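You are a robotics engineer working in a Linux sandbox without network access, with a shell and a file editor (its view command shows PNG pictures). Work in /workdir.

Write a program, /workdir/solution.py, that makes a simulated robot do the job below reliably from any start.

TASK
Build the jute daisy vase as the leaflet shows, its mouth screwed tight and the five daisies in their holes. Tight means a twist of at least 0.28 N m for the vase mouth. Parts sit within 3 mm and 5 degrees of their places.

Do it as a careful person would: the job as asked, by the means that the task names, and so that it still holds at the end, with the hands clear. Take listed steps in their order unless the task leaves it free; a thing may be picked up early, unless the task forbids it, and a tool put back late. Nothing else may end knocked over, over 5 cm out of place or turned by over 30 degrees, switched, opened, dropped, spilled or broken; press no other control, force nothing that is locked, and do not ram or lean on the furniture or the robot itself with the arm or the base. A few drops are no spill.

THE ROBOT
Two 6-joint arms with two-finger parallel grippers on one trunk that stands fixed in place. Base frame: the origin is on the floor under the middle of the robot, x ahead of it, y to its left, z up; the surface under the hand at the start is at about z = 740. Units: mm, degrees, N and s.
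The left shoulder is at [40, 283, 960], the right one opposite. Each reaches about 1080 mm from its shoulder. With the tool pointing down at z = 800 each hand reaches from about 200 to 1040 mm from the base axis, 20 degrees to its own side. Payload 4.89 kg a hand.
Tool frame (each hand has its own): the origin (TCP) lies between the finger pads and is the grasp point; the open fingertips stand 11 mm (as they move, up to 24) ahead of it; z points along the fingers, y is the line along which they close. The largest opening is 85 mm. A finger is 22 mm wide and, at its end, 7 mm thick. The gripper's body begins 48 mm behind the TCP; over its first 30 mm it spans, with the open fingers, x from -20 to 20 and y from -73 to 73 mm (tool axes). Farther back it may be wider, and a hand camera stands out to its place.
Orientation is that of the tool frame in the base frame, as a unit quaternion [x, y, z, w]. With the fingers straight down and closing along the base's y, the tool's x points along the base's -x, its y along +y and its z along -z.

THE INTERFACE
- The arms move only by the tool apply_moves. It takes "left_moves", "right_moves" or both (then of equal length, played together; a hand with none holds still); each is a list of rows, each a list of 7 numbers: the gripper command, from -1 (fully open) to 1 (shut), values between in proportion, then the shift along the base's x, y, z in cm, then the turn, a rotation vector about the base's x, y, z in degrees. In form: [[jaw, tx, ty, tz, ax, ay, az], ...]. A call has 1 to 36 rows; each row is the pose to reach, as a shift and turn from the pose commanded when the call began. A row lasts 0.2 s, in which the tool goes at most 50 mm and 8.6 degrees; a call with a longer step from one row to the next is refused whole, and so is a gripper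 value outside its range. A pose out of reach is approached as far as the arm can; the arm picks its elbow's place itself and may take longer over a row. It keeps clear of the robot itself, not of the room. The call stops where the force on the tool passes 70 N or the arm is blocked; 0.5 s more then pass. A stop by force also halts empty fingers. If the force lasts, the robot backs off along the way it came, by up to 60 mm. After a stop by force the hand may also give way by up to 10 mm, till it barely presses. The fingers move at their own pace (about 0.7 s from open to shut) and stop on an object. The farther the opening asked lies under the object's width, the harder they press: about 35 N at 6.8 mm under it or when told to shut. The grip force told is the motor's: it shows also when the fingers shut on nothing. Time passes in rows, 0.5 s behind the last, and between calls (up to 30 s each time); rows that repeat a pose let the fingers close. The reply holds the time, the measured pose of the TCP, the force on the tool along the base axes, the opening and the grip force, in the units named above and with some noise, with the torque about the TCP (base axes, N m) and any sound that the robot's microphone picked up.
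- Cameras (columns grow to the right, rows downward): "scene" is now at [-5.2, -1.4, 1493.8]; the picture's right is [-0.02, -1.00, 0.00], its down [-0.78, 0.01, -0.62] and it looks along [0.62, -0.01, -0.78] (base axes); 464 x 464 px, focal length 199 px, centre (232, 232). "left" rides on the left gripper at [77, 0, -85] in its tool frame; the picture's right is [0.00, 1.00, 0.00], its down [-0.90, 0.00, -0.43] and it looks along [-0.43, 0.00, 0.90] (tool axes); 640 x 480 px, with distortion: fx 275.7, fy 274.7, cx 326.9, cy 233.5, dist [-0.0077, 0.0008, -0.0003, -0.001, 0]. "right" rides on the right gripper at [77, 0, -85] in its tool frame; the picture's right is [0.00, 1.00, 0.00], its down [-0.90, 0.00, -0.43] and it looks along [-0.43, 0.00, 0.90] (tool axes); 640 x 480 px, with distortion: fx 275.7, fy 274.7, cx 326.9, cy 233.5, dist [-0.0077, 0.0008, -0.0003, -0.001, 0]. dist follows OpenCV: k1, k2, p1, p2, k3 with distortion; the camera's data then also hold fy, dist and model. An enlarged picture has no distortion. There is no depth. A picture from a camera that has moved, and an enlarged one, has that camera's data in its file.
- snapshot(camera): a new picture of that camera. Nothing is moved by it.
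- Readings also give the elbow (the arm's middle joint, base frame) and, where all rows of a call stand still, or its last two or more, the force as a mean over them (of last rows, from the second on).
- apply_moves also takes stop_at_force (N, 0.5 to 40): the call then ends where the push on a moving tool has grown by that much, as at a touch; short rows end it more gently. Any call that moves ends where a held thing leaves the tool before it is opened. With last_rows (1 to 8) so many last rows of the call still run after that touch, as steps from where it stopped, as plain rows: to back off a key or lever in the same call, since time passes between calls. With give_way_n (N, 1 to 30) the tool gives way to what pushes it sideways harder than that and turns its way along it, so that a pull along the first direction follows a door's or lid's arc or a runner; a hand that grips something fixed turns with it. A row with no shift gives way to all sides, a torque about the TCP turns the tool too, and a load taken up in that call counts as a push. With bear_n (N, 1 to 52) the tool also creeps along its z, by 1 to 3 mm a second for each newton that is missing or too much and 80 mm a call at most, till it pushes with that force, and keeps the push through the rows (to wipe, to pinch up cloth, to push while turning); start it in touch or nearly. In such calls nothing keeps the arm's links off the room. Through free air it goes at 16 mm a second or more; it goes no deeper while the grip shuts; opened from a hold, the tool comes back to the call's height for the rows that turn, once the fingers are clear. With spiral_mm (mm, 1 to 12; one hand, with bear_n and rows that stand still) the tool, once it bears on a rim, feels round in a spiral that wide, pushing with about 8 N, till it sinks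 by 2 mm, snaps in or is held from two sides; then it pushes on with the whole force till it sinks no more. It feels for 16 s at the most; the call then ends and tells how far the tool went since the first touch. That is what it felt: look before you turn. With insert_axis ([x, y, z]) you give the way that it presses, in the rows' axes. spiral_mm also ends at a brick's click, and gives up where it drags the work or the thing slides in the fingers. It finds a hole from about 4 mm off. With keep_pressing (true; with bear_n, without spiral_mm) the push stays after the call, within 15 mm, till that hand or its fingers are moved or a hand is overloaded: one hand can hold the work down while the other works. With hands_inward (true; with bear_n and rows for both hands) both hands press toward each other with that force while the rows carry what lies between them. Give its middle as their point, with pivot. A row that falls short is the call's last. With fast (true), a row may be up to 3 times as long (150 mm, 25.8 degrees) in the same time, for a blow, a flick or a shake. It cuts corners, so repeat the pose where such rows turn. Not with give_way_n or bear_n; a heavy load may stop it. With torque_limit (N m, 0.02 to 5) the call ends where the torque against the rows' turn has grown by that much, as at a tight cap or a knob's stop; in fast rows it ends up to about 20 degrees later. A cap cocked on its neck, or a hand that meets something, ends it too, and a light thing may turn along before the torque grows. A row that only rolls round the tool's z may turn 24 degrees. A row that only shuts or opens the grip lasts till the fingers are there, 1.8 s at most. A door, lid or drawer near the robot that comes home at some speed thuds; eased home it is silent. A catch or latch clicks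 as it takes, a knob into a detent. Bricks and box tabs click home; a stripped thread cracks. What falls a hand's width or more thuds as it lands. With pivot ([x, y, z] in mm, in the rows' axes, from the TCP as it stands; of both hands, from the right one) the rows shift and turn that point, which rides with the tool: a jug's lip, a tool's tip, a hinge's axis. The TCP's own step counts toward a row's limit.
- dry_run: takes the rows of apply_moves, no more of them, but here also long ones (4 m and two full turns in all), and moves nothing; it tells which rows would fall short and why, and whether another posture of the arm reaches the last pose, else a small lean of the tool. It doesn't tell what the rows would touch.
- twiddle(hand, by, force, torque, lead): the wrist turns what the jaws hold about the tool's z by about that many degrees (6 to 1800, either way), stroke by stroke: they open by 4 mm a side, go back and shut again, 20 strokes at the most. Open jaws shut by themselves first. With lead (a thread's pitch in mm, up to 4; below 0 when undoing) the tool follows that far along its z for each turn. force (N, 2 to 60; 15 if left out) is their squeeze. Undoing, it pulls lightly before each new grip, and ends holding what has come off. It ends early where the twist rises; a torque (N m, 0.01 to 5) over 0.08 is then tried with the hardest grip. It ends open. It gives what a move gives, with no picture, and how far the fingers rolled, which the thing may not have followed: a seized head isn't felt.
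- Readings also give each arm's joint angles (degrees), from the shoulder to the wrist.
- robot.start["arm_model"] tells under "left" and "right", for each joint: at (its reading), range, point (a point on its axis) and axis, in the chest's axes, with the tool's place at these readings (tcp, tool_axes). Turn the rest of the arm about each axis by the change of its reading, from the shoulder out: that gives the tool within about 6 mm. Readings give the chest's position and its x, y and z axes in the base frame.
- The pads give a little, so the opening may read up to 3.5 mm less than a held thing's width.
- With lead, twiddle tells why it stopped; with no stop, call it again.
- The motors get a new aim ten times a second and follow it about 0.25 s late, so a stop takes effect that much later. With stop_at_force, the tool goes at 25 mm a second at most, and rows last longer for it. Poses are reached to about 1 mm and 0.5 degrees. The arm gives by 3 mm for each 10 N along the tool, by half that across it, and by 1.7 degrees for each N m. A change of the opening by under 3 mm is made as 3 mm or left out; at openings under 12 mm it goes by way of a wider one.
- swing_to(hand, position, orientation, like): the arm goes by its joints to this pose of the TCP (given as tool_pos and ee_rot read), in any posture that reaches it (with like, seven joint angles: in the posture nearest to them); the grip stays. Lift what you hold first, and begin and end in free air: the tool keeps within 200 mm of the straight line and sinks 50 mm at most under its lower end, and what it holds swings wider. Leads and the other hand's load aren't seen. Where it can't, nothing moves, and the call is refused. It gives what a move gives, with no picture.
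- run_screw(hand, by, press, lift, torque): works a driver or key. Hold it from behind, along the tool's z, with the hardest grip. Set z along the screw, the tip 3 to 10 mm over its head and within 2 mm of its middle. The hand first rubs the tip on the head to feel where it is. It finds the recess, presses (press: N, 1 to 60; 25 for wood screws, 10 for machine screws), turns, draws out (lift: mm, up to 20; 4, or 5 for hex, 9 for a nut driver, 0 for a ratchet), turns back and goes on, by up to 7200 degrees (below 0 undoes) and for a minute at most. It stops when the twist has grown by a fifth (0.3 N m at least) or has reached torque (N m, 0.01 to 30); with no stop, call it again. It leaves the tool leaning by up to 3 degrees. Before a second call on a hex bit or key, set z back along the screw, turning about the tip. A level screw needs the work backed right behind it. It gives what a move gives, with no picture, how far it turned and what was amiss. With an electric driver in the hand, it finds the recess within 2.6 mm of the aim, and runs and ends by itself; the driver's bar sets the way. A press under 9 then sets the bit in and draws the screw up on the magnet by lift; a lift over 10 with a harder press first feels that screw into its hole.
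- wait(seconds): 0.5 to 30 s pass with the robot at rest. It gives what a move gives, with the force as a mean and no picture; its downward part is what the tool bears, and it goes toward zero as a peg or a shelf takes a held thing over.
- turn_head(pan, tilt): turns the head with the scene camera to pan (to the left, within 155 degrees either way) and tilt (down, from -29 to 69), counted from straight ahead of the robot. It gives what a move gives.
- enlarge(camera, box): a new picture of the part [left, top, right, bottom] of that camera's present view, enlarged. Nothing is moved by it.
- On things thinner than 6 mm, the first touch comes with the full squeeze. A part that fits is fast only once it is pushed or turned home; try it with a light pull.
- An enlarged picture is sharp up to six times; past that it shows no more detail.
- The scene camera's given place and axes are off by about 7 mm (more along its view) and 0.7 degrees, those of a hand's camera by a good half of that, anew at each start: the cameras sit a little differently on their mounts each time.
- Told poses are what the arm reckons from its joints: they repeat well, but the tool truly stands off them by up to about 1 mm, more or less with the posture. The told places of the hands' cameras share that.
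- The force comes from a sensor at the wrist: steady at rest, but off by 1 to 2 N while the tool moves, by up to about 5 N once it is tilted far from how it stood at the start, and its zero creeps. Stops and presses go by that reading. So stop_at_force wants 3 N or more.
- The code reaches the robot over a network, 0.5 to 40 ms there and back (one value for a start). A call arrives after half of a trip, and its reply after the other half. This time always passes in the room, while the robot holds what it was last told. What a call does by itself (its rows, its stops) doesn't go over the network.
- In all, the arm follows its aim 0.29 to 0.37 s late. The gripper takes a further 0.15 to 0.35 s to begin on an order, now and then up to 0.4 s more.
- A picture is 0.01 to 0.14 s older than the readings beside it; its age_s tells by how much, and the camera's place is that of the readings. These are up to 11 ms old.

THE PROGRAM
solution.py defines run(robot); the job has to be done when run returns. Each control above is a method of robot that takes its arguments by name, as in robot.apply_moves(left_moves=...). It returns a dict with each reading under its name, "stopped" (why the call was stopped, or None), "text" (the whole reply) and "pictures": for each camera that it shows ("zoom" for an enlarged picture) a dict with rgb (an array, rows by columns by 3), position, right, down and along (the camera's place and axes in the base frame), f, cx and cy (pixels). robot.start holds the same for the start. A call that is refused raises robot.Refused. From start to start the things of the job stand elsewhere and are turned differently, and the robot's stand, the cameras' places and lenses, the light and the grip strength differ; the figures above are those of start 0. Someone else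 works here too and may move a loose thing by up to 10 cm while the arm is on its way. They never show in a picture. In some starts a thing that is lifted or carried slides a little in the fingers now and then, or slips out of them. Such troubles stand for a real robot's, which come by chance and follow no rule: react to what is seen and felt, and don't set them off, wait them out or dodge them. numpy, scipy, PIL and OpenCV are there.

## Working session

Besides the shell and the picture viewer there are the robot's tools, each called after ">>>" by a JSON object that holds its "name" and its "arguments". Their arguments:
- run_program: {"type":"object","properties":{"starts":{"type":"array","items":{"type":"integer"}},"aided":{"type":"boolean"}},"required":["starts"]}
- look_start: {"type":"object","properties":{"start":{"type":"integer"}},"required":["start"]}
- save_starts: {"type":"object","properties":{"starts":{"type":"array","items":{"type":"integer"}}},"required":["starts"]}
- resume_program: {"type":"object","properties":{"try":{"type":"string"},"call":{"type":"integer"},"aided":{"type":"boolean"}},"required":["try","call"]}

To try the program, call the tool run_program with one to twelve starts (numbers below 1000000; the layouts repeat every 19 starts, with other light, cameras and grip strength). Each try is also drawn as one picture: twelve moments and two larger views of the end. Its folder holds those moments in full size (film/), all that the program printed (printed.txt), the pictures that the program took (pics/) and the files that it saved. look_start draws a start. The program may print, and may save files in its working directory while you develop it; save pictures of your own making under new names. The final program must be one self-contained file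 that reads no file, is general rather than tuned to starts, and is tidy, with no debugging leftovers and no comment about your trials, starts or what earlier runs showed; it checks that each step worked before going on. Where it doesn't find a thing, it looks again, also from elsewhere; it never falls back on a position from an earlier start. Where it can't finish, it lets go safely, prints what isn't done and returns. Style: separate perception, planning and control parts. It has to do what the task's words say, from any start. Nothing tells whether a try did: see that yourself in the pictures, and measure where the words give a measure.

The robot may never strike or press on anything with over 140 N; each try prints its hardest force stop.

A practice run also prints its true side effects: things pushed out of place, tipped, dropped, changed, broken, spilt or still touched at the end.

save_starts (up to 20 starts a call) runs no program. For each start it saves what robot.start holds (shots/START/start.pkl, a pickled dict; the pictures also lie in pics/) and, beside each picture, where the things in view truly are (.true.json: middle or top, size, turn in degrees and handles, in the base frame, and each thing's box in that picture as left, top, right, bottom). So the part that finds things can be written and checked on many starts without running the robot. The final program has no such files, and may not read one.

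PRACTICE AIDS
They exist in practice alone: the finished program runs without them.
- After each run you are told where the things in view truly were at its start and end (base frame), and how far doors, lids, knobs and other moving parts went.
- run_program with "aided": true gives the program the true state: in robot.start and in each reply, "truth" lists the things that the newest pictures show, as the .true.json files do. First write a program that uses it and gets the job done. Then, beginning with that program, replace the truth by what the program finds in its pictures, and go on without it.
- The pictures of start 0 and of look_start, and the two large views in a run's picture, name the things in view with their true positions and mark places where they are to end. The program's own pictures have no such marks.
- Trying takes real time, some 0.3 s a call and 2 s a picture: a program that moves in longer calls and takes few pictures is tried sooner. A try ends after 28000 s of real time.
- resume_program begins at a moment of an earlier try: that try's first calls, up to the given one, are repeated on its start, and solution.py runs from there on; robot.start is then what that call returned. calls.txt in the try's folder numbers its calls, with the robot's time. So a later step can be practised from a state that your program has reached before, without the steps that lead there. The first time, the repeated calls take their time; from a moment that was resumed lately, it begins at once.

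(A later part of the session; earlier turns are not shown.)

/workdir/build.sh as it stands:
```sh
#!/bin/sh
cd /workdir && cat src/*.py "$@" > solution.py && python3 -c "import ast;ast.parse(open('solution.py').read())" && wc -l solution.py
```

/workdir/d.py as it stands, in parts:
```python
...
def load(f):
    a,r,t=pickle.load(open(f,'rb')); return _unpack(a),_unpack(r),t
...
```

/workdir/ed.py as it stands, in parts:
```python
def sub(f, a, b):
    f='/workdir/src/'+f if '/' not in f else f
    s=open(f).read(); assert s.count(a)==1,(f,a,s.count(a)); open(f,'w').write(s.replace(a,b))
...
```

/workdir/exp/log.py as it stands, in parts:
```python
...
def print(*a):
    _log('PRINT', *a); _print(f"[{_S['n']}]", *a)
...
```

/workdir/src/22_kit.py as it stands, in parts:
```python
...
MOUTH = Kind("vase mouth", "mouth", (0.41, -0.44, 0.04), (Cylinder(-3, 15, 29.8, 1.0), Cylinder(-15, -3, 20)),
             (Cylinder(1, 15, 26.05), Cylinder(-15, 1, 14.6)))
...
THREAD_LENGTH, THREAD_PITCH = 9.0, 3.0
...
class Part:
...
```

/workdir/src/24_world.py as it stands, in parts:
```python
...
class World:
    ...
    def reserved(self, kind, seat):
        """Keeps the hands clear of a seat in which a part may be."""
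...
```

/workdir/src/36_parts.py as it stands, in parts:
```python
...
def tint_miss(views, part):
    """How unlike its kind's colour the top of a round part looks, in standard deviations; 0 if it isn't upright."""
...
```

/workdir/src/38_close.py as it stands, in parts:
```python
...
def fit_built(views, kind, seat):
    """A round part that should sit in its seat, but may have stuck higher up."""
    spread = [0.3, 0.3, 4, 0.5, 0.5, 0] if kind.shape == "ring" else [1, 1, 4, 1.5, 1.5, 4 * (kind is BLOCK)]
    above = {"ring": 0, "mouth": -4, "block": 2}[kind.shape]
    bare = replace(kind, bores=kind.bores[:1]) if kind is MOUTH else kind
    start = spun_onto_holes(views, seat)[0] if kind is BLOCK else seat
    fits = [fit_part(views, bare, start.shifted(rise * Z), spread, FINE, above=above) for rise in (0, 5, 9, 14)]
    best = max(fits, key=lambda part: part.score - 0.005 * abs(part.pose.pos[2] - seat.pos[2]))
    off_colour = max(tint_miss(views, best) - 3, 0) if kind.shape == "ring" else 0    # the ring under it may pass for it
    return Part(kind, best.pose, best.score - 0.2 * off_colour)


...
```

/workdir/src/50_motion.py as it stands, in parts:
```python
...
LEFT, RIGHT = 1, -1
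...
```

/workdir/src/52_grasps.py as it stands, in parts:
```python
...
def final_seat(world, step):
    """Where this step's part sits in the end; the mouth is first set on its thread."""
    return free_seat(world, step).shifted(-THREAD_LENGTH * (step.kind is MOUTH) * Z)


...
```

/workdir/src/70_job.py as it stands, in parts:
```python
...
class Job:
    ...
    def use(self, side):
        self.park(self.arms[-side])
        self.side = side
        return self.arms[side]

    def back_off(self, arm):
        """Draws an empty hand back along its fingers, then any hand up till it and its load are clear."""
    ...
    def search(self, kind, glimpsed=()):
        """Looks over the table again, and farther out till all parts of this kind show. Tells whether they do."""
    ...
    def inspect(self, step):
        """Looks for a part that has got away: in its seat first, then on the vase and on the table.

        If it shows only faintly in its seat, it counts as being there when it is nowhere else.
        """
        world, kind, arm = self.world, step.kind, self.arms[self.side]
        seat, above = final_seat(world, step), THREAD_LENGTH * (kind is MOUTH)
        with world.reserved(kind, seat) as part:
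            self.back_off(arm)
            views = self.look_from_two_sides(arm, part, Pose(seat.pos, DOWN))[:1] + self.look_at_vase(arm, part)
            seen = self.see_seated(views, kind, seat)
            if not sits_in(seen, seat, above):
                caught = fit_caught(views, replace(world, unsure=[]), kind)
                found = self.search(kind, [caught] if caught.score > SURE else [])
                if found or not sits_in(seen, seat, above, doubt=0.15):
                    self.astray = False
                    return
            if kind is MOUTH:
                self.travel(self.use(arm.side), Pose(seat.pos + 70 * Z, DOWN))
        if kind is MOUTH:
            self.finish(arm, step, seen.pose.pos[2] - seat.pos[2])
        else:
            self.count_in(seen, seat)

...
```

```bash
cd /workdir && export OMP_NUM_THREADS=1 && python - <<'E'
from ed import *
sub('70_job.py','''        world, kind, arm = self.world, step.kind, self.arms[self.side]
        seat, above = final_seat(world, step), THREAD_LENGTH * (kind is MOUTH)
        with world.reserved(kind, seat) as part:
            self.back_off(arm)
''','''        world, kind = self.world, step.kind
        seat, above = final_seat(world, step), THREAD_LENGTH * (kind is MOUTH)
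        with world.reserved(kind, seat) as part:
            self.back_off(self.arms[self.side])
            arm = self.use(LEFT if seat.pos[1] > 0 else RIGHT)
''')
sub('38_close.py','''    off_colour = max(tint_miss(views, best) - 3, 0) if kind.shape == "ring" else 0    # the ring under it may pass for it
    return Part(kind, best.pose, best.score - 0.2 * off_colour)
''','''    if kind.shape == "ring":    # by its outline alone, the ring under it may pass for it
        best.score -= 0.2 * max(tint_miss(views, best) - 3, 0)
    return Part(kind, best.pose, best.score)
''')
E
./build.sh && python t_lint.py; python t_strict.py 045 047 | tail -30; ls runs/047_start338 runs/047_start338/film | grep -v pkl; ls runs/*.png 2>/dev/null | tail -3
```

```text
2313 solution.py
once: ['__call__', '__matmul__']
long: []
45_start301 [np.float64(0.0), np.float64(-1.0), 0.0] s0.2 s1.0 m3.0 m2.1 t1.0
45_start308 [np.float64(0.0), np.float64(-1.0), 0.0] s0.2 s1.6 m1.0 m1.3 t1.4
45_start311 [np.float64(0.0), np.float64(-1.0), 0.0] s1.0 s0.2 m1.3 m2.1 t1.4
45_start312 [np.float64(-1.0), np.float64(0.0), 1.0] s1.3 s2.0 m3.4 m2.2 t2.8
45_start313 [np.float64(0.0), np.float64(0.0), 0.0] s0.2 s1.6 m1.3 m2.1 t2.0
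45_start314 [np.float64(0.0), np.float64(-1.0), 1.0] s2.1 s1.0 m2.7 m1.2 t1.0
45_start316 [np.float64(0.0), np.float64(1.0), -2.0] s1.0 s2.2 m3.2 m2.7 t2.0
45_start317 [np.float64(0.0), np.float64(0.0), 1.0] s1.3 s1.6 m2.1 m1.6 t1.0
45_start318 [np.float64(0.0), np.float64(1.0), 0.0] s1.6 s0.8 m2.7 m3.2 t1.0
45_start319 [np.float64(0.0), np.float64(0.0), 2.0] s1.3 s1.2 m1.6 m2.2 t1.0
45_start320 [np.float64(-1.0), np.float64(0.0), 0.0] s2.0 s0.2 m2.2 m1.3 t1.0
47_start321 [np.float64(0.0), np.float64(0.0), 1.0] s1.2 s0.2 m2.7 m2.3 t0.0
47_start328 [np.float64(-1.0), np.float64(1.0), 0.0] s2.7 s1.0 m2.0 m2.3 t3.2
47_start329 [np.float64(0.0), np.float64(-1.0), -1.0] s0.8 s0.2 m2.0 m1.8 t1.4
47_start330 [np.float64(0.0), np.float64(1.0), -1.0] s2.2 s2.1 m0.8 m3.0 t3.2
47_start331 [np.float64(-1.0), np.float64(1.0), -1.0] s2.3 s2.1 m2.0 m3.5 t3.6
47_start332 [np.float64(-1.0), np.float64(0.0), 0.0] s0.8 s0.8 m1.0 m2.2 t1.0
47_start333 [np.float64(0.0), np.float64(0.0), -3.0] s0.8 s1.3 m2.1 m2.3 t1.4
47_start334 [np.float64(-1.0), np.float64(0.0), 0.0] s1.0 s1.6 m1.0 m2.4 t1.4
47_start335 [np.float64(0.0), np.float64(1.0), 0.0] s1.0 s2.1 m0.8 m3.0 t2.0
47_start336 [np.float64(0.0), np.float64(1.0), 0.0] s1.0 s1.0
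47_start337 [np.float64(0.0), np.float64(-1.0), 0.0] s0.8 s1.0 m2.1 m1.0 t1.4
47_start338 [np.float64(1.0), np.float64(0.0), 2.0] s1.3 s1.0 m1.0 m3.5 t1.0
s 46 [0.2 1.  2.1 2.7] >3: 0.0
m 44 [1.  2.1 3.2 3.5] >3: 0.16
t 22 [1.  1.4 3.1 3.6] >3: 0.14
runs >3 0.30434782608695654 block rms [0.55167728 0.75180941 1.10335457]
runs/047_start338:
calls.txt
film
film.png
log.txt
pics
printed.txt
solution.py

runs/047_start338/film:
00_0s.png
01_22s.png
02_74s.png
03_100s.png
04_125s.png
05_156s.png
06_206s.png
07_256s.png
08_330s.png
09_415s.png
10_539s.png
11_646s.png
```

View /workdir/runs/047_start331/film.png

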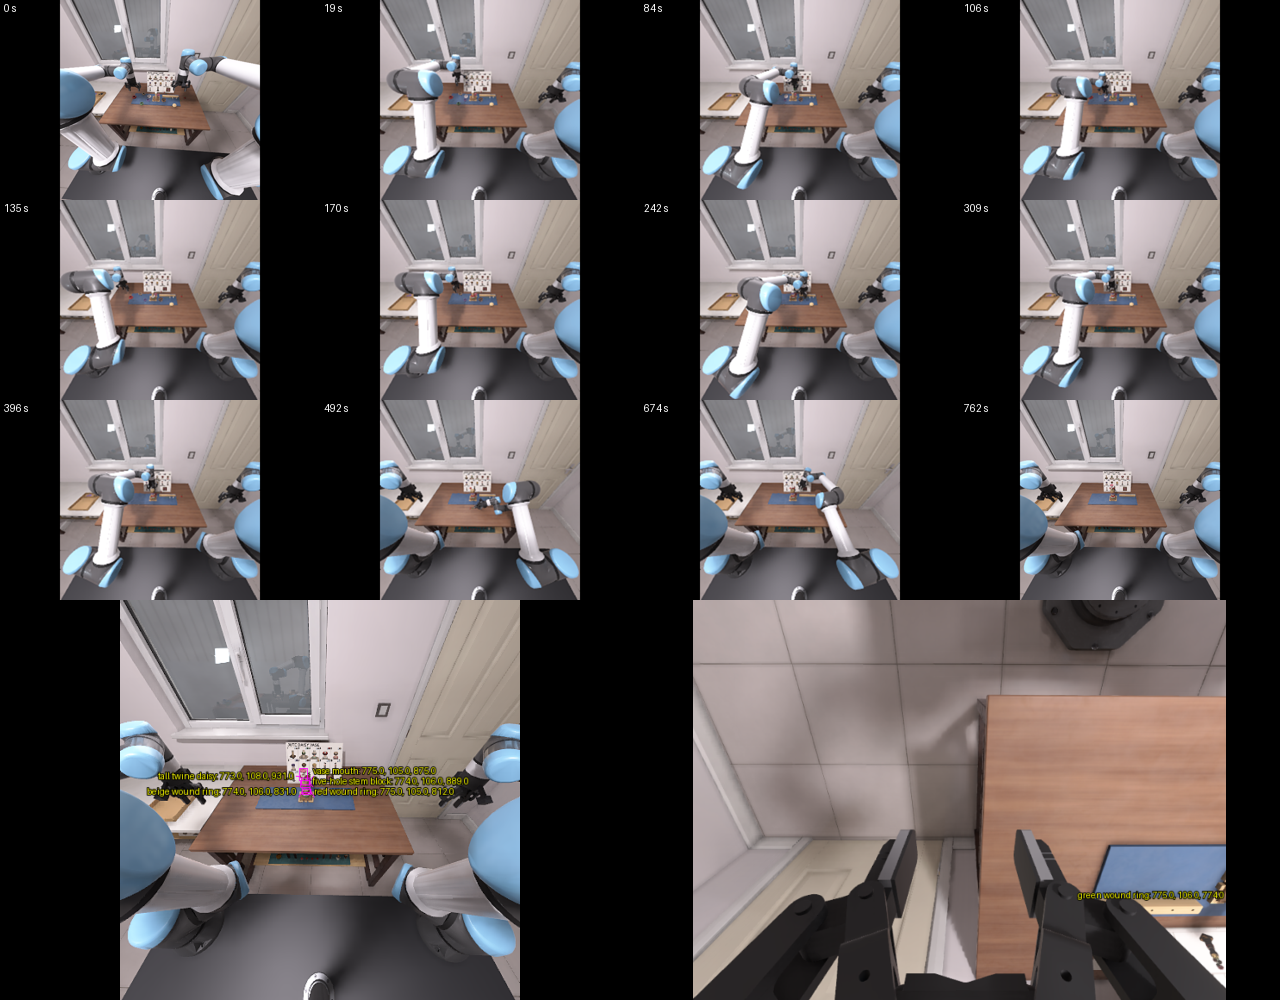

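```bash
cd /workdir && export OMP_NUM_THREADS=1 && python t_bias.py 042 044 045 047 2>&1 | cut -c1-220
```

```text
('middling white daisy', 'left') 14 offset mean [ 0.67 -0.09] sd [1.16 1.2 ] tilt 3.3 seen lean mean [ 1.1 -0.3] sd [2.2 2.4] block moved [ 0.   -0.07]
     y: [-4 -3 -3 -3 -2 -1 -1 -1  0  1  2  2  3  4] 
     x: [-3 -3 -1 -1  0  1  2  2  2  3  3  3  3  4]
('middling white daisy', 'right') 54 offset mean [0.66 0.79] sd [1.   1.16] tilt 3.5 seen lean mean [1.2 1.5] sd [2.  2.2] block moved [ 0.   -0.06]
     y: [-3 -3 -3 -3 -3 -2 -2 -1 -1 -1 -1 -1  0  0  0  1  1  1  1  1  1  2  2  2
  2  2  2  2  3  3  3  3  3  3  3  3  3  3  3  3  3  3  3  3  3  3  3  3
  3  4  4  4  4  5] 
     x: [-3 -3 -3 -2 -2 -2 -2 -1 -1 -1  0  0  0  0  0  0  0  0  0  0  0  1  1  1
  1  1  1  1  1  2  2  2  2  3  3  3  3  3  3  3  3  3  3  3  3  3  3  3
  3  3  3  3  3  4]
('short red daisy', 'left') 30 offset mean [-0.07 -0.38] sd [0.69 0.78] tilt 2.3 seen lean mean [ 0.1 -1.2] sd [1.6 2. ] block moved [-0.08  0.15]
     y: [-4 -3 -3 -3 -3 -3 -3 -3 -3 -3 -3 -3 -2 -2 -2 -2 -2 -1  0  0  0  0  0  1
  1  1  2  2  3  3] 
     x: [-3 -3 -3 -2 -2 -2 -1 -1 -1  0  0  0  0  0  0  0  0  0  0  1  1  1  1  2
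  2  2  2  2  3  3]
('short red daisy', 'right') 40 offset mean [-0.06  0.23] sd [0.64 0.89] tilt 2.2 seen lean mean [0.3 0.7] sd [1.4 2. ] block moved [ 0.05 -0.09]
     y: [-3 -3 -2 -2 -2 -2 -2 -2 -1 -1 -1 -1 -1  0  0  0  0  0  1  1  1  1  1  2
  2  2  2  2  2  2  2  3  3  3  3  3  3  3  3  3] 
     x: [-3 -3 -2 -1 -1 -1 -1 -1 -1  0  0  0  0  0  0  0  0  0  0  0  0  0  0  0
  0  0  0  1  1  1  1  1  1  2  2  2  3  3  3  3]
('tall pink daisy', 'left') 11 offset mean [-0.27 -0.27] sd [0.75 1.35] tilt 1.7 seen lean mean [-0.3 -0.9] sd [1.  1.5] block moved [-0.09  0.09]
     y: [-3 -3 -3 -1 -1 -1  0  0  0  1  1] 
     x: [-3  0  0  0  0  0  0  0  0  0  1]
('tall pink daisy', 'right') 23 offset mean [-0.35  0.87] sd [0.76 1.23] tilt 1.8 seen lean mean [-0.3  1.4] sd [0.5 1.7] block moved [-0.17  0.22]
     y: [-3 -1 -1 -1  0  0  0  0  0  2  2  2  2  2  2  3  3  3  3  3  3  3  3] 
     x: [-1 -1 -1 -1 -1 -1 -1 -1 -1 -1  0  0  0  0  0  0  0  0  0  0  0  1  1]
```

```bash
cd /workdir && export OMP_NUM_THREADS=1 && cat > t_blk.py <<'E'
import glob,pickle,re,sys,numpy as np
np.set_printoptions(precision=2,suppress=True)
R=[]
for run in sorted(sum([glob.glob('/workdir/runs/%s_start*'%a) for a in sys.argv[1:]],[])):
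    key=lambda f:int(re.search(r'(\d+)\.pkl',f).group(1))
    def off(t):
        b=[x for x in t if x['name'].startswith('five')]; m=[x for x in t if x['name']=='vase mouth']
        return (np.array(b[0]['centre'][:2])-m[0]['centre'][:2], (b[0]['yaw']+45)%90-45) if b and m else None
    first=None
    for f in sorted(glob.glob(run+'/d*fit_built*.pkl'),key=key)[-1:]:
        a,r,t=pickle.load(open(f,'rb'))
        if a[1][1]!='stem block' or not t: continue
        first=off(t); seen=r[2][1][:2]-a[2][1][:2]; side=a[0][0][7]; ty=a[0][0][5][2][:,0]
        sy=np.degrees(np.arctan2(r[2][2][1,0],r[2][2][0,0])); sy=(sy+45)%90-45
    fs=sorted(glob.glob(run+'/d*fit_planted*.pkl'),key=key)
    if first is None or not fs: continue
    last=off(pickle.load(open(fs[-1],'rb'))[2])
    if last is None: continue
    print(run[-11:],side[0],'jaw dir',ty[:2],'true',first[0],first[1],'seen',seen,round(sy,1),'end',last[0],last[1]); R.append([*first[0],*seen,*last[0]])
R=np.array(R); print(R.mean(0),R.std(0)); print(np.corrcoef(R.T))
E
python t_blk.py 042 044 045 047
```

```text
42_start102 r jaw dir [-0.56  0.83] true [0. 0.] 0.0 seen [-0.79 -1.26] 0.2 end [ 0. -1.] 1.0
42_start111 l jaw dir [0.4  0.92] true [0. 0.] 0.0 seen [-1.24  0.76] -0.2 end [-1.  0.] 2.0
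42_start127 l jaw dir [0.35 0.94] true [0. 0.] 0.0 seen [-0.32 -0.45] 0.2 end [0. 0.] 0.0
42_start142 l jaw dir [0.24 0.97] true [-1.  0.] 0.0 seen [-0.01 -0.44] 0.1 end [-1.  1.] 1.0
42_start152 l jaw dir [0.83 0.56] true [0. 1.] 0.0 seen [0.9  0.27] 0.1 end [-1.  1.] 2.0
42_start153 r jaw dir [-0.54  0.84] true [ 0. -1.] 0.0 seen [-0.9  -0.59] -0.0 end [ 0. -1.] -1.0
42_start156 r jaw dir [0.85 0.53] true [ 0. -1.] 0.0 seen [-0.12  0.14] 0.1 end [1. 0.] 0.0
42_start158 l jaw dir [0.84 0.55] true [0. 0.] 0.0 seen [ 0.74 -0.61] 0.2 end [ 0. -1.] 1.0
42_start161 l jaw dir [0.26 0.97] true [-1.  0.] 0.0 seen [-3.34 -0.39] 0.0 end [0. 0.] 0.0
42_start164 r jaw dir [0.8 0.6] true [0. 0.] 0.0 seen [0.49 0.27] 0.0 end [0. 0.] -2.0
42_start167 r jaw dir [-0.28  0.96] true [0. 0.] 0.0 seen [0.82 0.08] 0.1 end [0. 0.] 0.0
42_start178 r jaw dir [0.29 0.96] true [0. 0.] 0.0 seen [-0.43  0.16] -0.3 end [0. 0.] 0.0
45_start301 l jaw dir [0.55 0.83] true [0. 0.] 0.0 seen [ 0.65 -0.7 ] 0.3 end [ 0. -1.] 0.0
45_start308 r jaw dir [0.87 0.49] true [0. 0.] 0.0 seen [-0.05  0.35] -0.1 end [ 0. -1.] 0.0
45_start311 r jaw dir [0.45 0.89] true [0. 0.] 0.0 seen [ 0.54 -0.18] -0.4 end [ 0. -1.] 0.0
45_start312 l jaw dir [-0.27  0.96] true [0. 0.] 0.0 seen [-1.62 -0.92] 0.1 end [-1.  0.] 1.0
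45_start313 r jaw dir [-0.42  0.91] true [0. 0.] 0.0 seen [-0.17 -0.09] 0.3 end [0. 0.] 0.0
45_start314 r jaw dir [-0.32  0.95] true [0. 0.] 0.0 seen [-0.1  -0.21] -0.2 end [ 0. -1.] 1.0
45_start316 r jaw dir [0.8 0.6] true [0. 0.] 0.0 seen [ 0.61 -0.05] -0.0 end [0. 1.] -2.0
45_start317 l jaw dir [0.54 0.84] true [0. 0.] 0.0 seen [0.16 0.18] 0.1 end [0. 0.] 1.0
45_start318 l jaw dir [0.26 0.97] true [0. 1.] 0.0 seen [ 1.44 -0.6 ] 0.2 end [0. 1.] 0.0
45_start319 r jaw dir [-0.29  0.96] true [0. 0.] 0.0 seen [0.77 0.26] 0.3 end [0. 0.] 2.0
45_start320 l jaw dir [0.69 0.72] true [ 0. -1.] 0.0 seen [-0.7   0.48] -0.2 end [-1.  0.] 0.0
47_start321 l jaw dir [0.46 0.89] true [0. 0.] 0.0 seen [ 0.6  -0.34] 0.2 end [0. 0.] 1.0
47_start328 r jaw dir [0.19 0.98] true [-1.  0.] 0.0 seen [-0.19 -0.08] 0.2 end [-1.  1.] 0.0
47_start329 r jaw dir [0.76 0.65] true [0. 0.] 0.0 seen [ 0.33 -0.02] -0.0 end [ 0. -1.] -1.0
47_start330 r jaw dir [0.44 0.9 ] true [0. 1.] 0.0 seen [-0.03  1.06] 0.1 end [0. 1.] -1.0
47_start331 l jaw dir [-0.27  0.96] true [0. 1.] 0.0 seen [-0.5   0.17] 0.0 end [-1.  1.] -1.0
47_start332 l jaw dir [0.22 0.97] true [0. 0.] 0.0 seen [-0.68  0.56] 0.6 end [-1.  0.] 0.0
47_start333 l jaw dir [-0.3   0.95] true [0. 0.] 0.0 seen [-0.01 -0.13] -0.1 end [0. 0.] -3.0
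47_start334 l jaw dir [-0.56  0.83] true [0. 0.] 0.0 seen [-1.14 -1.45] -0.9 end [-1.  0.] 0.0
47_start335 r jaw dir [0.8 0.6] true [0. 0.] 0.0 seen [-0.73 -0.14] -0.3 end [0. 1.] 0.0
47_start336 l jaw dir [0.68 0.73] true [0. 0.] 0.0 seen [-1.33  1.69] -0.3 end [0. 1.] 0.0
47_start337 l jaw dir [-0.08  1.  ] true [ 0. -1.] 0.0 seen [-0.49 -0.03] -0.1 end [ 0. -1.] 0.0
47_start338 r jaw dir [-0.28  0.96] true [0. 0.] 0.0 seen [-1.43  0.21] -0.6 end [1. 0.] 2.0
[-0.09  0.   -0.24 -0.06 -0.2   0.  ] [0.28 0.48 0.91 0.59 0.52 0.72]
[[ 1.    0.    0.32  0.13  0.27 -0.28]
 [ 0.    1.    0.26  0.09 -0.23  0.5 ]
 [ 0.32  0.26  1.   -0.    0.12  0.01]
 [ 0.13  0.09 -0.    1.    0.05  0.35]
 [ 0.27 -0.23  0.12  0.05  1.   -0.3 ]
 [-0.28  0.5   0.01  0.35 -0.3   1.  ]]
```

```bash
cd /workdir && grep -n "arm = self.use(LEFT" src/70_job.py && ./build.sh exp/log.py && cat t_fin.py
```

```text
398:            arm = self.use(LEFT if seat.pos[1] > 0 else RIGHT)
2414 solution.py
import glob,pickle,re,sys,numpy as np
for run in sorted(sum([glob.glob('/workdir/runs/%s_start*'%a) for a in sys.argv[1:]],[])):
    fs=sorted(glob.glob(run+'/d*fit_planted*.pkl'),key=lambda f:int(re.search(r'(\d+)\.pkl',f).group(1)))
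    if not fs: continue
    t=pickle.load(open(fs[-1],'rb'))[2]
    if not t: continue
    b=[x for x in t if x['name'].startswith('five')]
    if not b: continue
    print(run[-11:],'blk',b[0]['yaw'],b[0]['tilt'],[(x['name'][0],x['tilt'],[int(v) for v in np.subtract(x['centre'],b[0]['centre'])[:2]]) for x in t if 'daisy' in x['name'] and x['centre'][2]>880])
```

>>> {"name": "run_program", "arguments": {"starts": [336,339,340,341,342,343,344,345,346,347,348,349], "aided": true}}

```text
start 336: the program ran to its end; ended at 694 s after 431 calls; force stops 0; side effects: none; picture: runs/048_start336/film.png
truly, at the start (base frame, mm): green wound ring middle [741.0, 506.0, 754.0], turned 124.0 degrees; cream wound ring middle [825.0, 265.0, 758.0], turned -90.0 degrees; red wound ring middle [824.0, 439.0, 758.0], turned -73.0 degrees; beige wound ring middle [835.0, 356.0, 758.0], turned -7.0 degrees; purple wound ring middle [690.0, 250.0, 758.0], turned -39.0 degrees; five-hole stem block middle [774.0, -151.0, 762.0], turned -77.0 degrees; short twine daisy middle [686.0, 145.0, 764.0], turned -65.0 degrees; short twine daisy middle [882.0, 39.0, 764.0], turned -66.0 degrees; middling twine daisy middle [790.0, 5.0, 758.0], turned -171.0 degrees; middling twine daisy middle [843.0, -238.0, 749.0], turned -100.0 degrees; tall twine daisy middle [901.0, 203.0, 757.0], turned -152.0 degrees; vase mouth middle [653.0, 49.0, 761.0], turned -102.0 degrees; vase foot middle [775.0, 155.0, 812.0], turned -90.0 degrees
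truly, at the end (base frame, mm): green wound ring middle [775.0, 154.0, 774.0], turned 81.0 degrees; cream wound ring middle [774.0, 155.0, 793.0], turned -105.0 degrees; red wound ring middle [774.0, 155.0, 812.0], turned -98.0 degrees; beige wound ring middle [776.0, 155.0, 831.0], turned -33.0 degrees; purple wound ring middle [776.0, 155.0, 850.0], turned -56.0 degrees; five-hole stem block middle [775.0, 155.0, 889.0], turned -90.0 degrees; short twine daisy middle [774.0, 137.0, 908.0], turned -20.0 degrees; short twine daisy middle [775.0, 173.0, 908.0], turned -16.0 degrees; middling twine daisy middle [757.0, 156.0, 919.0], turned 171.0 degrees; middling twine daisy middle [794.0, 155.0, 919.0], turned 180.0 degrees; tall twine daisy middle [775.0, 156.0, 931.0], turned 112.0 degrees; vase mouth middle [775.0, 155.0, 875.0], turned -156.0 degrees
[199] The mouth is tight: it bore 0.85 N m.
[430] The vase is built.

start 339: the program ran to its end; ended at 739 s after 456 calls; force stops 0; side effects: none; picture: runs/048_start339/film.png
truly, at the start (base frame, mm): green wound ring middle [677.0, 307.0, 758.0], turned 123.0 degrees; cream wound ring middle [679.0, 92.0, 758.0], turned -102.0 degrees; red wound ring middle [585.0, 275.0, 758.0], turned -90.0 degrees; beige wound ring middle [665.0, 205.0, 758.0], turned -90.0 degrees; purple wound ring middle [530.0, 123.0, 758.0], turned 110.0 degrees; five-hole stem block middle [569.0, -175.0, 762.0], turned 84.0 degrees; short twine daisy middle [734.0, -285.0, 754.0], turned 147.0 degrees; short twine daisy middle [734.0, -20.0, 754.0], turned 60.0 degrees; middling twine daisy middle [667.0, -74.0, 758.0], turned 134.0 degrees; middling twine daisy middle [661.0, -336.0, 753.0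], turned 45.0 degrees; tall twine daisy middle [740.0, -129.0, 757.0], turned -159.0 degrees; vase mouth middle [551.0, -89.0, 764.0], turned -176.0 degrees; vase foot middle [625.0, 5.0, 812.0], turned -90.0 degrees; project board middle [625.0, 5.0, 756.0], turned -90.0 degrees
truly, at the end (base frame, mm): green wound ring middle [625.0, 5.0, 774.0], turned 91.0 degrees; cream wound ring middle [625.0, 5.0, 793.0], turned -117.0 degrees; red wound ring middle [625.0, 6.0, 812.0], turned -121.0 degrees; beige wound ring middle [625.0, 5.0, 831.0], turned -122.0 degrees; purple wound ring middle [625.0, 4.0, 850.0], turned 81.0 degrees; five-hole stem block middle [625.0, 4.0, 889.0], turned 90.0 degrees; short twine daisy middle [624.0, 24.0, 908.0], turned 3.0 degrees; short twine daisy middle [626.0, -14.0, 908.0], turned 160.0 degrees; middling twine daisy middle [606.0, 2.0, 919.0], turned 28.0 degrees; middling twine daisy middle [646.0, 4.0, 919.0], turned 166.0 degrees; tall twine daisy middle [627.0, 6.0, 931.0], turned 118.0 degrees; vase mouth middle [625.0, 5.0, 875.0], turned 122.0 degrees
[217] The mouth is tight: it bore 0.82 N m.
[359] middling white daisy: it sits askew in the fingers; looking again.
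[455] The vase is built.

start 340: the program ran to its end; ended at 746 s after 444 calls; force stops 0; side effects: none; picture: runs/048_start340/film.png
truly, at the start (base frame, mm): green wound ring middle [648.0, 350.0, 758.0], turned -29.0 degrees; cream wound ring middle [764.0, 263.0, 758.0], turned -15.0 degrees; red wound ring middle [731.0, 481.0, 758.0], turned -90.0 degrees; beige wound ring middle [765.0, 355.0, 758.0], turned -90.0 degrees; purple wound ring middle [645.0, 267.0, 758.0], turned -168.0 degrees; five-hole stem block middle [637.0, -100.0, 762.0], turned -12.0 degrees; short twine daisy middle [743.0, -233.0, 749.0], turned -119.0 degrees; short twine daisy middle [825.0, -22.0, 764.0], turned -14.0 degrees; middling twine daisy middle [810.0, 99.0, 758.0], turned -171.0 degrees; middling twine daisy middle [748.0, -108.0, 758.0], turned -180.0 degrees; tall twine daisy middle [731.0, -43.0, 761.0], turned 178.0 degrees; vase mouth middle [675.0, 40.0, 764.0], turned -90.0 degrees; vase foot middle [725.0, 155.0, 812.0], turned -90.0 degrees; project board middle [725.0, 155.0, 756.0], turned -90.0 degrees
truly, at the end (base frame, mm): green wound ring middle [726.0, 155.0, 774.0], turned -52.0 degrees; cream wound ring middle [725.0, 156.0, 793.0], turned -31.0 degrees; red wound ring middle [725.0, 155.0, 812.0], turned -131.0 degrees; beige wound ring middle [725.0, 154.0, 831.0], turned -123.0 degrees; purple wound ring middle [725.0, 155.0, 850.0], turned 169.0 degrees; five-hole stem block middle [724.0, 156.0, 889.0], turned 0.0 degrees; short twine daisy middle [723.0, 176.0, 908.0], turned 166.0 degrees; short twine daisy middle [723.0, 137.0, 908.0], turned -151.0 degrees; middling twine daisy middle [742.0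, 154.0, 919.0], turned -44.0 degrees; middling twine daisy middle [706.0, 154.0, 919.0], turned 18.0 degrees; tall twine daisy middle [724.0, 156.0, 931.0], turned 19.0 degrees; vase mouth middle [725.0, 155.0, 875.0], turned -159.0 degrees
[222] The mouth is tight: it bore 0.98 N m.
[443] The vase is built.

start 341: the program ran to its end; ended at 771 s after 463 calls; force stops 0; side effects: none; picture: runs/048_start341/film.png
truly, at the start (base frame, mm): green wound ring middle [743.0, 142.0, 758.0], turned 25.0 degrees; cream wound ring middle [876.0, 218.0, 758.0], turned 92.0 degrees; red wound ring middle [675.0, 273.0, 758.0], turned 123.0 degrees; beige wound ring middle [865.0, 89.0, 758.0], turned 86.0 degrees; purple wound ring middle [684.0, 24.0, 758.0], turned 73.0 degrees; five-hole stem block middle [739.0, -145.0, 762.0], turned 148.0 degrees; short twine daisy middle [873.0, -261.0, 764.0], turned -169.0 degrees; short twine daisy middle [875.0, 16.0, 756.0], turned 36.0 degrees; middling twine daisy middle [898.0, -66.0, 754.0], turned -65.0 degrees; middling twine daisy middle [667.0, -199.0, 754.0], turned 101.0 degrees; tall twine daisy middle [799.0, -43.0, 761.0], turned 128.0 degrees; vase mouth middle [725.0, -60.0, 764.0], turned -90.0 degrees; vase foot middle [775.0, 55.0, 812.0], turned -90.0 degrees
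truly, at the end (base frame, mm): green wound ring middle [776.0, 55.0, 774.0], turned 4.0 degrees; cream wound ring middle [775.0, 55.0, 793.0], turned 83.0 degrees; red wound ring middle [775.0, 55.0, 812.0], turned 101.0 degrees; beige wound ring middle [775.0, 56.0, 831.0], turned 134.0 degrees; purple wound ring middle [774.0, 56.0, 850.0], turned 70.0 degrees; five-hole stem block middle [775.0, 55.0, 889.0], turned 92.0 degrees; short twine daisy middle [775.0, 36.0, 908.0], turned 170.0 degrees; short twine daisy middle [773.0, 75.0, 908.0], turned -33.0 degrees; middling twine daisy middle [755.0, 56.0, 919.0], turned 167.0 degrees; middling twine daisy middle [795.0, 57.0, 919.0], turned 167.0 degrees; tall twine daisy middle [775.0, 57.0, 931.0], turned 167.0 degrees; vase mouth middle [775.0, 55.0, 875.0], turned -150.0 degrees
[30] green ring: it has been moved; looking again.
[223] The mouth is tight: it bore 0.83 N m.
[462] The vase is built.

start 342: the program ran to its end; ended at 901 s after 576 calls; force stops 0; side effects: none; picture: runs/048_start342/film.png
truly, at the start (base frame, mm): green wound ring middle [570.0, 66.0, 758.0], turned -9.0 degrees; cream wound ring middle [702.0, 185.0, 758.0], turned 89.0 degrees; red wound ring middle [595.0, 287.0, 758.0], turned -134.0 degrees; beige wound ring middle [769.0, 263.0, 758.0], turned -133.0 degrees; purple wound ring middle [750.0, 343.0, 758.0], turned -89.0 degrees; five-hole stem block middle [570.0, -192.0, 762.0], turned -164.0 degrees; short twine daisy middle [743.0, -328.0, 749.0], turned 133.0 degrees; short twine daisy middle [771.0, 28.0, 764.0], turned -154.0 degrees; middling twine daisy middle [764.0, -63.0, 788.0], turned -104.0 degrees; middling twine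 daisy middle [697.0, -204.0, 758.0], turned 3.0 degrees; tall twine daisy middle [729.0, -145.0, 803.0], turned -90.0 degrees; vase mouth middle [579.0, -42.0, 764.0], turned 10.0 degrees; vase foot middle [675.0, 55.0, 812.0], turned -90.0 degrees; vase leaflet middle [942.0, 172.0, 873.0], turned -94.0 degrees; project board middle [675.0, 55.0, 756.0], turned -90.0 degrees
truly, at the end (base frame, mm): green wound ring middle [675.0, 56.0, 774.0], turned -9.0 degrees; cream wound ring middle [674.0, 55.0, 793.0], turned 72.0 degrees; red wound ring middle [675.0, 56.0, 812.0], turned -164.0 degrees; beige wound ring middle [675.0, 55.0, 831.0], turned -162.0 degrees; purple wound ring middle [675.0, 56.0, 850.0], turned -120.0 degrees; five-hole stem block middle [675.0, 56.0, 889.0], turned 180.0 degrees; short twine daisy middle [675.0, 37.0, 908.0], turned -103.0 degrees; short twine daisy middle [676.0, 76.0, 908.0], turned -163.0 degrees; middling twine daisy middle [654.0, 57.0, 919.0], turned 151.0 degrees; middling twine daisy middle [693.0, 57.0, 919.0], turned 141.0 degrees; tall twine daisy middle [673.0, 56.0, 931.0], turned -60.0 degrees; vase mouth middle [675.0, 55.0, 875.0], turned -52.0 degrees
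[198] The mouth is tight: it bore 1.11 N m.
[490] tall pink daisy: it does not go in; looking again.
[575] The vase is built.

start 343: the program ran to its end; ended at 748 s after 462 calls; force stops 0; side effects: none; picture: runs/048_start343/film.png
truly, at the start (base frame, mm): green wound ring middle [641.0, 265.0, 758.0], turned 101.0 degrees; cream wound ring middle [813.0, 134.0, 758.0], turned -165.0 degrees; red wound ring middle [783.0, 366.0, 758.0], turned -129.0 degrees; beige wound ring middle [765.0, 255.0, 758.0], turned -90.0 degrees; purple wound ring middle [742.0, 448.0, 749.0], turned -175.0 degrees; five-hole stem block middle [667.0, -188.0, 762.0], turned -23.0 degrees; short twine daisy middle [636.0, 27.0, 764.0], turned -21.0 degrees; short twine daisy middle [743.0, -92.0, 764.0], turned 175.0 degrees; middling twine daisy middle [843.0, 200.0, 753.0], turned 161.0 degrees; middling twine daisy middle [791.0, -330.0, 749.0], turned 178.0 degrees; tall twine daisy middle [868.0, -72.0, 757.0], turned -132.0 degrees; vase mouth middle [675.0, -60.0, 764.0], turned -90.0 degrees; vase foot middle [725.0, 55.0, 812.0], turned -90.0 degrees; project board middle [725.0, 55.0, 756.0], turned -90.0 degrees
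truly, at the end (base frame, mm): green wound ring middle [724.0, 54.0, 774.0], turned 68.0 degrees; cream wound ring middle [724.0, 55.0, 793.0], turned -172.0 degrees; red wound ring middle [725.0, 55.0, 812.0], turned -155.0 degrees; beige wound ring middle [725.0, 55.0, 831.0], turned -119.0 degrees; purple wound ring middle [724.0, 55.0, 850.0], turned 141.0 degrees; five-hole stem block middle [726.0, 55.0, 889.0], turned 0.0 degrees; short twine daisy middle [726.0, 75.0, 908.0], turned 165.0 degrees; short twine daisy middle [726.0, 36.0, 908.0], turned 168.0 degrees; middling twine daisy middle [707.0, 53.0, 919.0], turned 45.0 degrees; middling twine daisy middle [744.0, 56.0, 919.0], turned -179.0 degrees; tall twine daisy middle [725.0, 56.0, 931.0], turned -93.0 degrees; vase mouth middle [725.0, 55.0, 875.0], turned -153.0 degrees
[36] green ring: it slipped out of the fingers; looking again.
[241] The mouth is tight: it bore 0.73 N m.
[461] The vase is built.

start 344: the program ran to its end; ended at 661 s after 423 calls; force stops 0; side effects: none; picture: runs/048_start344/film.png
truly, at the start (base frame, mm): green wound ring middle [674.0, 236.0, 758.0], turned -16.0 degrees; cream wound ring middle [875.0, 95.0, 758.0], turned 83.0 degrees; red wound ring middle [747.0, 358.0, 758.0], turned -23.0 degrees; beige wound ring middle [775.0, 245.0, 758.0], turned -170.0 degrees; purple wound ring middle [725.0, 165.0, 758.0], turned -90.0 degrees; five-hole stem block middle [675.0, 88.0, 762.0], turned 49.0 degrees; short twine daisy middle [732.0, -45.0, 764.0], turned 26.0 degrees; short twine daisy middle [860.0, 172.0, 764.0], turned 151.0 degrees; middling twine daisy middle [770.0, -122.0, 758.0], turned -169.0 degrees; middling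 twine daisy middle [863.0, -312.0, 753.0], turned 166.0 degrees; tall twine daisy middle [921.0, -127.0, 752.0], turned -36.0 degrees; vase mouth middle [794.0, -285.0, 761.0], turned -2.0 degrees; vase foot middle [775.0, 55.0, 812.0], turned -90.0 degrees; project board middle [775.0, 55.0, 756.0], turned -90.0 degrees
truly, at the end (base frame, mm): green wound ring middle [776.0, 55.0, 774.0], turned -28.0 degrees; cream wound ring middle [775.0, 56.0, 793.0], turned 75.0 degrees; red wound ring middle [774.0, 55.0, 812.0], turned -50.0 degrees; beige wound ring middle [775.0, 55.0, 831.0], turned 170.0 degrees; purple wound ring middle [775.0, 55.0, 850.0], turned -111.0 degrees; five-hole stem block middle [775.0, 56.0, 889.0], turned 179.0 degrees; short twine daisy middle [775.0, 37.0, 908.0], turned 159.0 degrees; short twine daisy middle [776.0, 76.0, 908.0], turned 7.0 degrees; middling twine daisy middle [796.0, 57.0, 919.0], turned -167.0 degrees; middling twine daisy middle [757.0, 58.0, 919.0], turned -52.0 degrees; tall twine daisy middle [776.0, 58.0, 931.0], turned 1.0 degrees; vase mouth middle [775.0, 55.0, 875.0], turned -41.0 degrees
[203] The mouth is tight: it bore 0.87 N m.
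[318] middling white daisy: it is not where it was; looking again.
[422] The vase is built.

start 345: the program ran to its end; ended at 744 s after 440 calls; force stops 0; side effects: none; picture: runs/048_start345/film.png
truly, at the start (base frame, mm): green wound ring middle [524.0, 130.0, 758.0], turned 75.0 degrees; cream wound ring middle [608.0, -154.0, 758.0], turned 27.0 degrees; red wound ring middle [633.0, 239.0, 758.0], turned -136.0 degrees; beige wound ring middle [665.0, 155.0, 758.0], turned -90.0 degrees; purple wound ring middle [718.0, 228.0, 758.0], turned 88.0 degrees; five-hole stem block middle [616.0, -281.0, 762.0], turned -68.0 degrees; short twine daisy middle [543.0, -238.0, 764.0], turned 95.0 degrees; short twine daisy middle [768.0, -17.0, 749.0], turned -85.0 degrees; middling twine daisy middle [768.0, -90.0, 779.0], turned -102.0 degrees; middling twine daisy middle [709.0, -398.0, 749.0], turned 72.0 degrees; tall twine daisy middle [729.0, -94.0, 761.0], turned -171.0 degrees; vase mouth middle [619.0, -433.0, 755.0], turned -71.0 degrees; vase foot middle [625.0, -45.0, 812.0], turned -90.0 degrees; project board middle [625.0, -45.0, 756.0], turned -90.0 degrees; vase leaflet middle [899.0, -63.0, 873.0], turned -95.0 degrees
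truly, at the end (base frame, mm): green wound ring middle [625.0, -44.0, 774.0], turned 51.0 degrees; cream wound ring middle [625.0, -44.0, 793.0], turned 32.0 degrees; red wound ring middle [624.0, -44.0, 812.0], turned -168.0 degrees; beige wound ring middle [624.0, -44.0, 831.0], turned -122.0 degrees; purple wound ring middle [625.0, -45.0, 850.0], turned 47.0 degrees; five-hole stem block middle [624.0, -46.0, 889.0], turned -91.0 degrees; short twine daisy middle [624.0, -27.0, 908.0], turned 167.0 degrees; short twine daisy middle [624.0, -65.0, 908.0], turned 32.0 degrees; middling twine daisy middle [606.0, -44.0, 919.0], turned 163.0 degrees; middling twine daisy middle [645.0, -44.0, 919.0], turned -170.0 degrees; tall twine daisy middle [624.0, -44.0, 931.0], turned 4.0 degrees; vase mouth middle [625.0, -45.0, 875.0], turned -102.0 degrees
[212] The mouth is tight: it bore 0.83 N m.
[222] stem block: it has been moved; looking again.
[439] The vase is built.

start 346: the program ran to its end; ended at 786 s after 496 calls; force stops 0; side effects: none; picture: runs/048_start346/film.png
truly, at the start (base frame, mm): green wound ring middle [660.0, 381.0, 758.0], turned -33.0 degrees; cream wound ring middle [720.0, 201.0, 758.0], turned 122.0 degrees; red wound ring middle [547.0, 319.0, 758.0], turned -69.0 degrees; beige wound ring middle [665.0, 305.0, 758.0], turned -90.0 degrees; purple wound ring middle [538.0, 172.0, 758.0], turned -121.0 degrees; five-hole stem block middle [617.0, -251.0, 757.0], turned -102.0 degrees; short twine daisy middle [737.0, -193.0, 754.0], turned 127.0 degrees; short twine daisy middle [771.0, 221.0, 768.0], turned -101.0 degrees; middling twine daisy middle [759.0, 28.0, 753.0], turned -137.0 degrees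; middling twine daisy middle [698.0, -280.0, 749.0], turned -85.0 degrees; tall twine daisy middle [623.0, -18.0, 761.0], turned 19.0 degrees; vase mouth middle [555.0, 1.0, 764.0], turned 115.0 degrees; vase foot middle [625.0, 105.0, 812.0], turned -90.0 degrees; project board middle [625.0, 105.0, 756.0], turned -90.0 degrees; vase leaflet middle [907.0, 67.0, 873.0], turned -95.0 degrees
truly, at the end (base frame, mm): green wound ring middle [626.0, 105.0, 774.0], turned -70.0 degrees; cream wound ring middle [626.0, 105.0, 793.0], turned 109.0 degrees; red wound ring middle [625.0, 105.0, 812.0], turned -97.0 degrees; beige wound ring middle [625.0, 105.0, 831.0], turned -124.0 degrees; purple wound ring middle [625.0, 105.0, 850.0], turned -139.0 degrees; five-hole stem block middle [625.0, 105.0, 889.0], turned -90.0 degrees; short twine daisy middle [626.0, 85.0, 908.0], turned 99.0 degrees; short twine daisy middle [625.0, 123.0, 908.0], turned 18.0 degrees; middling twine daisy middle [605.0, 106.0, 919.0], turned -55.0 degrees; middling twine daisy middle [646.0, 106.0, 919.0], turned 79.0 degrees; tall twine daisy middle [624.0, 105.0, 931.0], turned -133.0 degrees; vase mouth middle [625.0, 105.0, 875.0], turned 53.0 degrees
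[111] beige ring: it slipped out of the fingers; looking again.
[253] The mouth is tight: it bore 0.78 N m.
[364] middling white daisy: it slipped out of the fingers; looking again.
[495] The vase is built.

start 347: the program ran to its end; ended at 686 s after 427 calls; force stops 0; side effects: none; picture: runs/048_start347/film.png
truly, at the start (base frame, mm): green wound ring middle [734.0, 354.0, 758.0], turned -56.0 degrees; cream wound ring middle [866.0, 245.0, 758.0], turned 167.0 degrees; red wound ring middle [868.0, 388.0, 758.0], turned -5.0 degrees; beige wound ring middle [867.0, 122.0, 758.0], turned 41.0 degrees; purple wound ring middle [749.0, 212.0, 758.0], turned 171.0 degrees; five-hole stem block middle [897.0, -180.0, 759.0], turned 11.0 degrees; short twine daisy middle [671.0, 147.0, 764.0], turned 120.0 degrees; short twine daisy middle [797.0, -100.0, 764.0], turned -170.0 degrees; middling twine daisy middle [796.0, -271.0, 749.0], turned 31.0 degrees; tall twine daisy middle [913.0, -92.0, 752.0], turned -38.0 degrees; vase mouth middle [666.0, 17.0, 764.0], turned 63.0 degrees; vase foot middle [775.0, 105.0, 812.0], turned -90.0 degrees
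truly, at the end (base frame, mm): green wound ring middle [776.0, 105.0, 774.0], turned -79.0 degrees; cream wound ring middle [776.0, 106.0, 793.0], turned 160.0 degrees; red wound ring middle [775.0, 106.0, 812.0], turned -28.0 degrees; beige wound ring middle [774.0, 105.0, 831.0], turned 37.0 degrees; purple wound ring middle [774.0, 105.0, 850.0], turned 157.0 degrees; five-hole stem block middle [776.0, 106.0, 889.0], turned 1.0 degrees; short twine daisy middle [776.0, 126.0, 908.0], turned -2.0 degrees; short twine daisy middle [777.0, 88.0, 908.0], turned 13.0 degrees; middling twine daisy middle [757.0, 107.0, 919.0], turned 178.0 degrees; middling twine daisy middle [794.0, 108.0, 919.0], turned -172.0 degrees; tall twine daisy middle [775.0, 107.0, 931.0], turned -17.0 degrees; vase mouth middle [775.0, 105.0, 875.0], turned -115.0 degrees
[205] The mouth is tight: it bore 0.72 N m.
[426] The vase is built.

start 348: the program ran to its end; ended at 641 s after 407 calls; force stops 0; side effects: none; picture: runs/048_start348/film.png
truly, at the start (base frame, mm): green wound ring middle [750.0, 433.0, 758.0], turned 76.0 degrees; cream wound ring middle [710.0, 248.0, 758.0], turned 170.0 degrees; red wound ring middle [570.0, 224.0, 758.0], turned -81.0 degrees; beige wound ring middle [666.0, 338.0, 758.0], turned 12.0 degrees; purple wound ring middle [578.0, 305.0, 758.0], turned 88.0 degrees; five-hole stem block middle [603.0, -93.0, 762.0], turned -83.0 degrees; short twine daisy middle [691.0, -135.0, 764.0], turned -154.0 degrees; short twine daisy middle [693.0, 68.0, 764.0], turned -14.0 degrees; middling twine daisy middle [787.0, 60.0, 754.0], turned -152.0 degrees; middling twine daisy middle [590.0, 100.0, 758.0], turned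 -166.0 degrees; tall twine daisy middle [786.0, 185.0, 757.0], turned -19.0 degrees; vase mouth middle [558.0, -15.0, 762.0], turned -90.0 degrees; vase foot middle [675.0, 155.0, 812.0], turned -90.0 degrees; project board middle [675.0, 155.0, 756.0], turned -90.0 degrees
truly, at the end (base frame, mm): green wound ring middle [675.0, 156.0, 774.0], turned 51.0 degrees; cream wound ring middle [675.0, 156.0, 793.0], turned 153.0 degrees; red wound ring middle [675.0, 155.0, 812.0], turned -91.0 degrees; beige wound ring middle [675.0, 155.0, 831.0], turned -17.0 degrees; purple wound ring middle [675.0, 155.0, 850.0], turned 65.0 degrees; five-hole stem block middle [675.0, 155.0, 889.0], turned -91.0 degrees; short twine daisy middle [675.0, 136.0, 908.0], turned 166.0 degrees; short twine daisy middle [674.0, 174.0, 908.0], turned -8.0 degrees; middling twine daisy middle [656.0, 154.0, 919.0], turned 0.0 degrees; middling twine daisy middle [693.0, 157.0, 919.0], turned -18.0 degrees; tall twine daisy middle [674.0, 155.0, 931.0], turned -5.0 degrees; vase mouth middle [675.0, 155.0, 875.0], turned -140.0 degrees
[203] The mouth is tight: it bore 0.72 N m.
[406] The vase is built.

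start 349: the program ran to its end; ended at 750 s after 487 calls; force stops 0; side effects: none; picture: runs/048_start349/film.png
truly, at the start (base frame, mm): green wound ring middle [678.0, 147.0, 758.0], turned 21.0 degrees; cream wound ring middle [756.0, 94.0, 758.0], turned -4.0 degrees; red wound ring middle [734.0, 319.0, 758.0], turned -132.0 degrees; beige wound ring middle [789.0, 184.0, 758.0], turned -172.0 degrees; purple wound ring middle [632.0, 64.0, 758.0], turned 2.0 degrees; five-hole stem block middle [641.0, -215.0, 762.0], turned 116.0 degrees; short twine daisy middle [838.0, -407.0, 768.0], turned -25.0 degrees; short twine daisy middle [825.0, 35.0, 755.0], turned -121.0 degrees; middling twine daisy middle [811.0, -95.0, 758.0], turned 162.0 degrees; middling twine daisy middle [845.0, -275.0, 753.0], turned 37.0 degrees; tall twine daisy middle [755.0, -212.0, 774.0], turned -107.0 degrees; vase mouth middle [642.0, -113.0, 764.0], turned -113.0 degrees; vase foot middle [725.0, 5.0, 812.0], turned -90.0 degrees; project board middle [725.0, 5.0, 756.0], turned -90.0 degrees
truly, at the end (base frame, mm): green wound ring middle [725.0, 6.0, 774.0], turned 4.0 degrees; cream wound ring middle [726.0, 6.0, 793.0], turned -22.0 degrees; red wound ring middle [726.0, 5.0, 812.0], turned -163.0 degrees; beige wound ring middle [725.0, 5.0, 831.0], turned 166.0 degrees; purple wound ring middle [726.0, 5.0, 850.0], turned -12.0 degrees; five-hole stem block middle [724.0, 5.0, 889.0], turned 91.0 degrees; short twine daisy middle [725.0, -14.0, 908.0], turned 46.0 degrees; short twine daisy middle [724.0, 25.0, 908.0], turned 123.0 degrees; middling twine daisy middle [706.0, 6.0, 919.0], turned 123.0 degrees; middling twine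 daisy middle [745.0, 7.0, 919.0], turned 166.0 degrees; tall twine daisy middle [725.0, 7.0, 931.0], turned 170.0 degrees; vase mouth middle [725.0, 5.0, 875.0], turned -174.0 degrees
[55] cream ring: it has been moved; looking again.
[228] The mouth is tight: it bore 0.85 N m.
[486] The vase is built.
```

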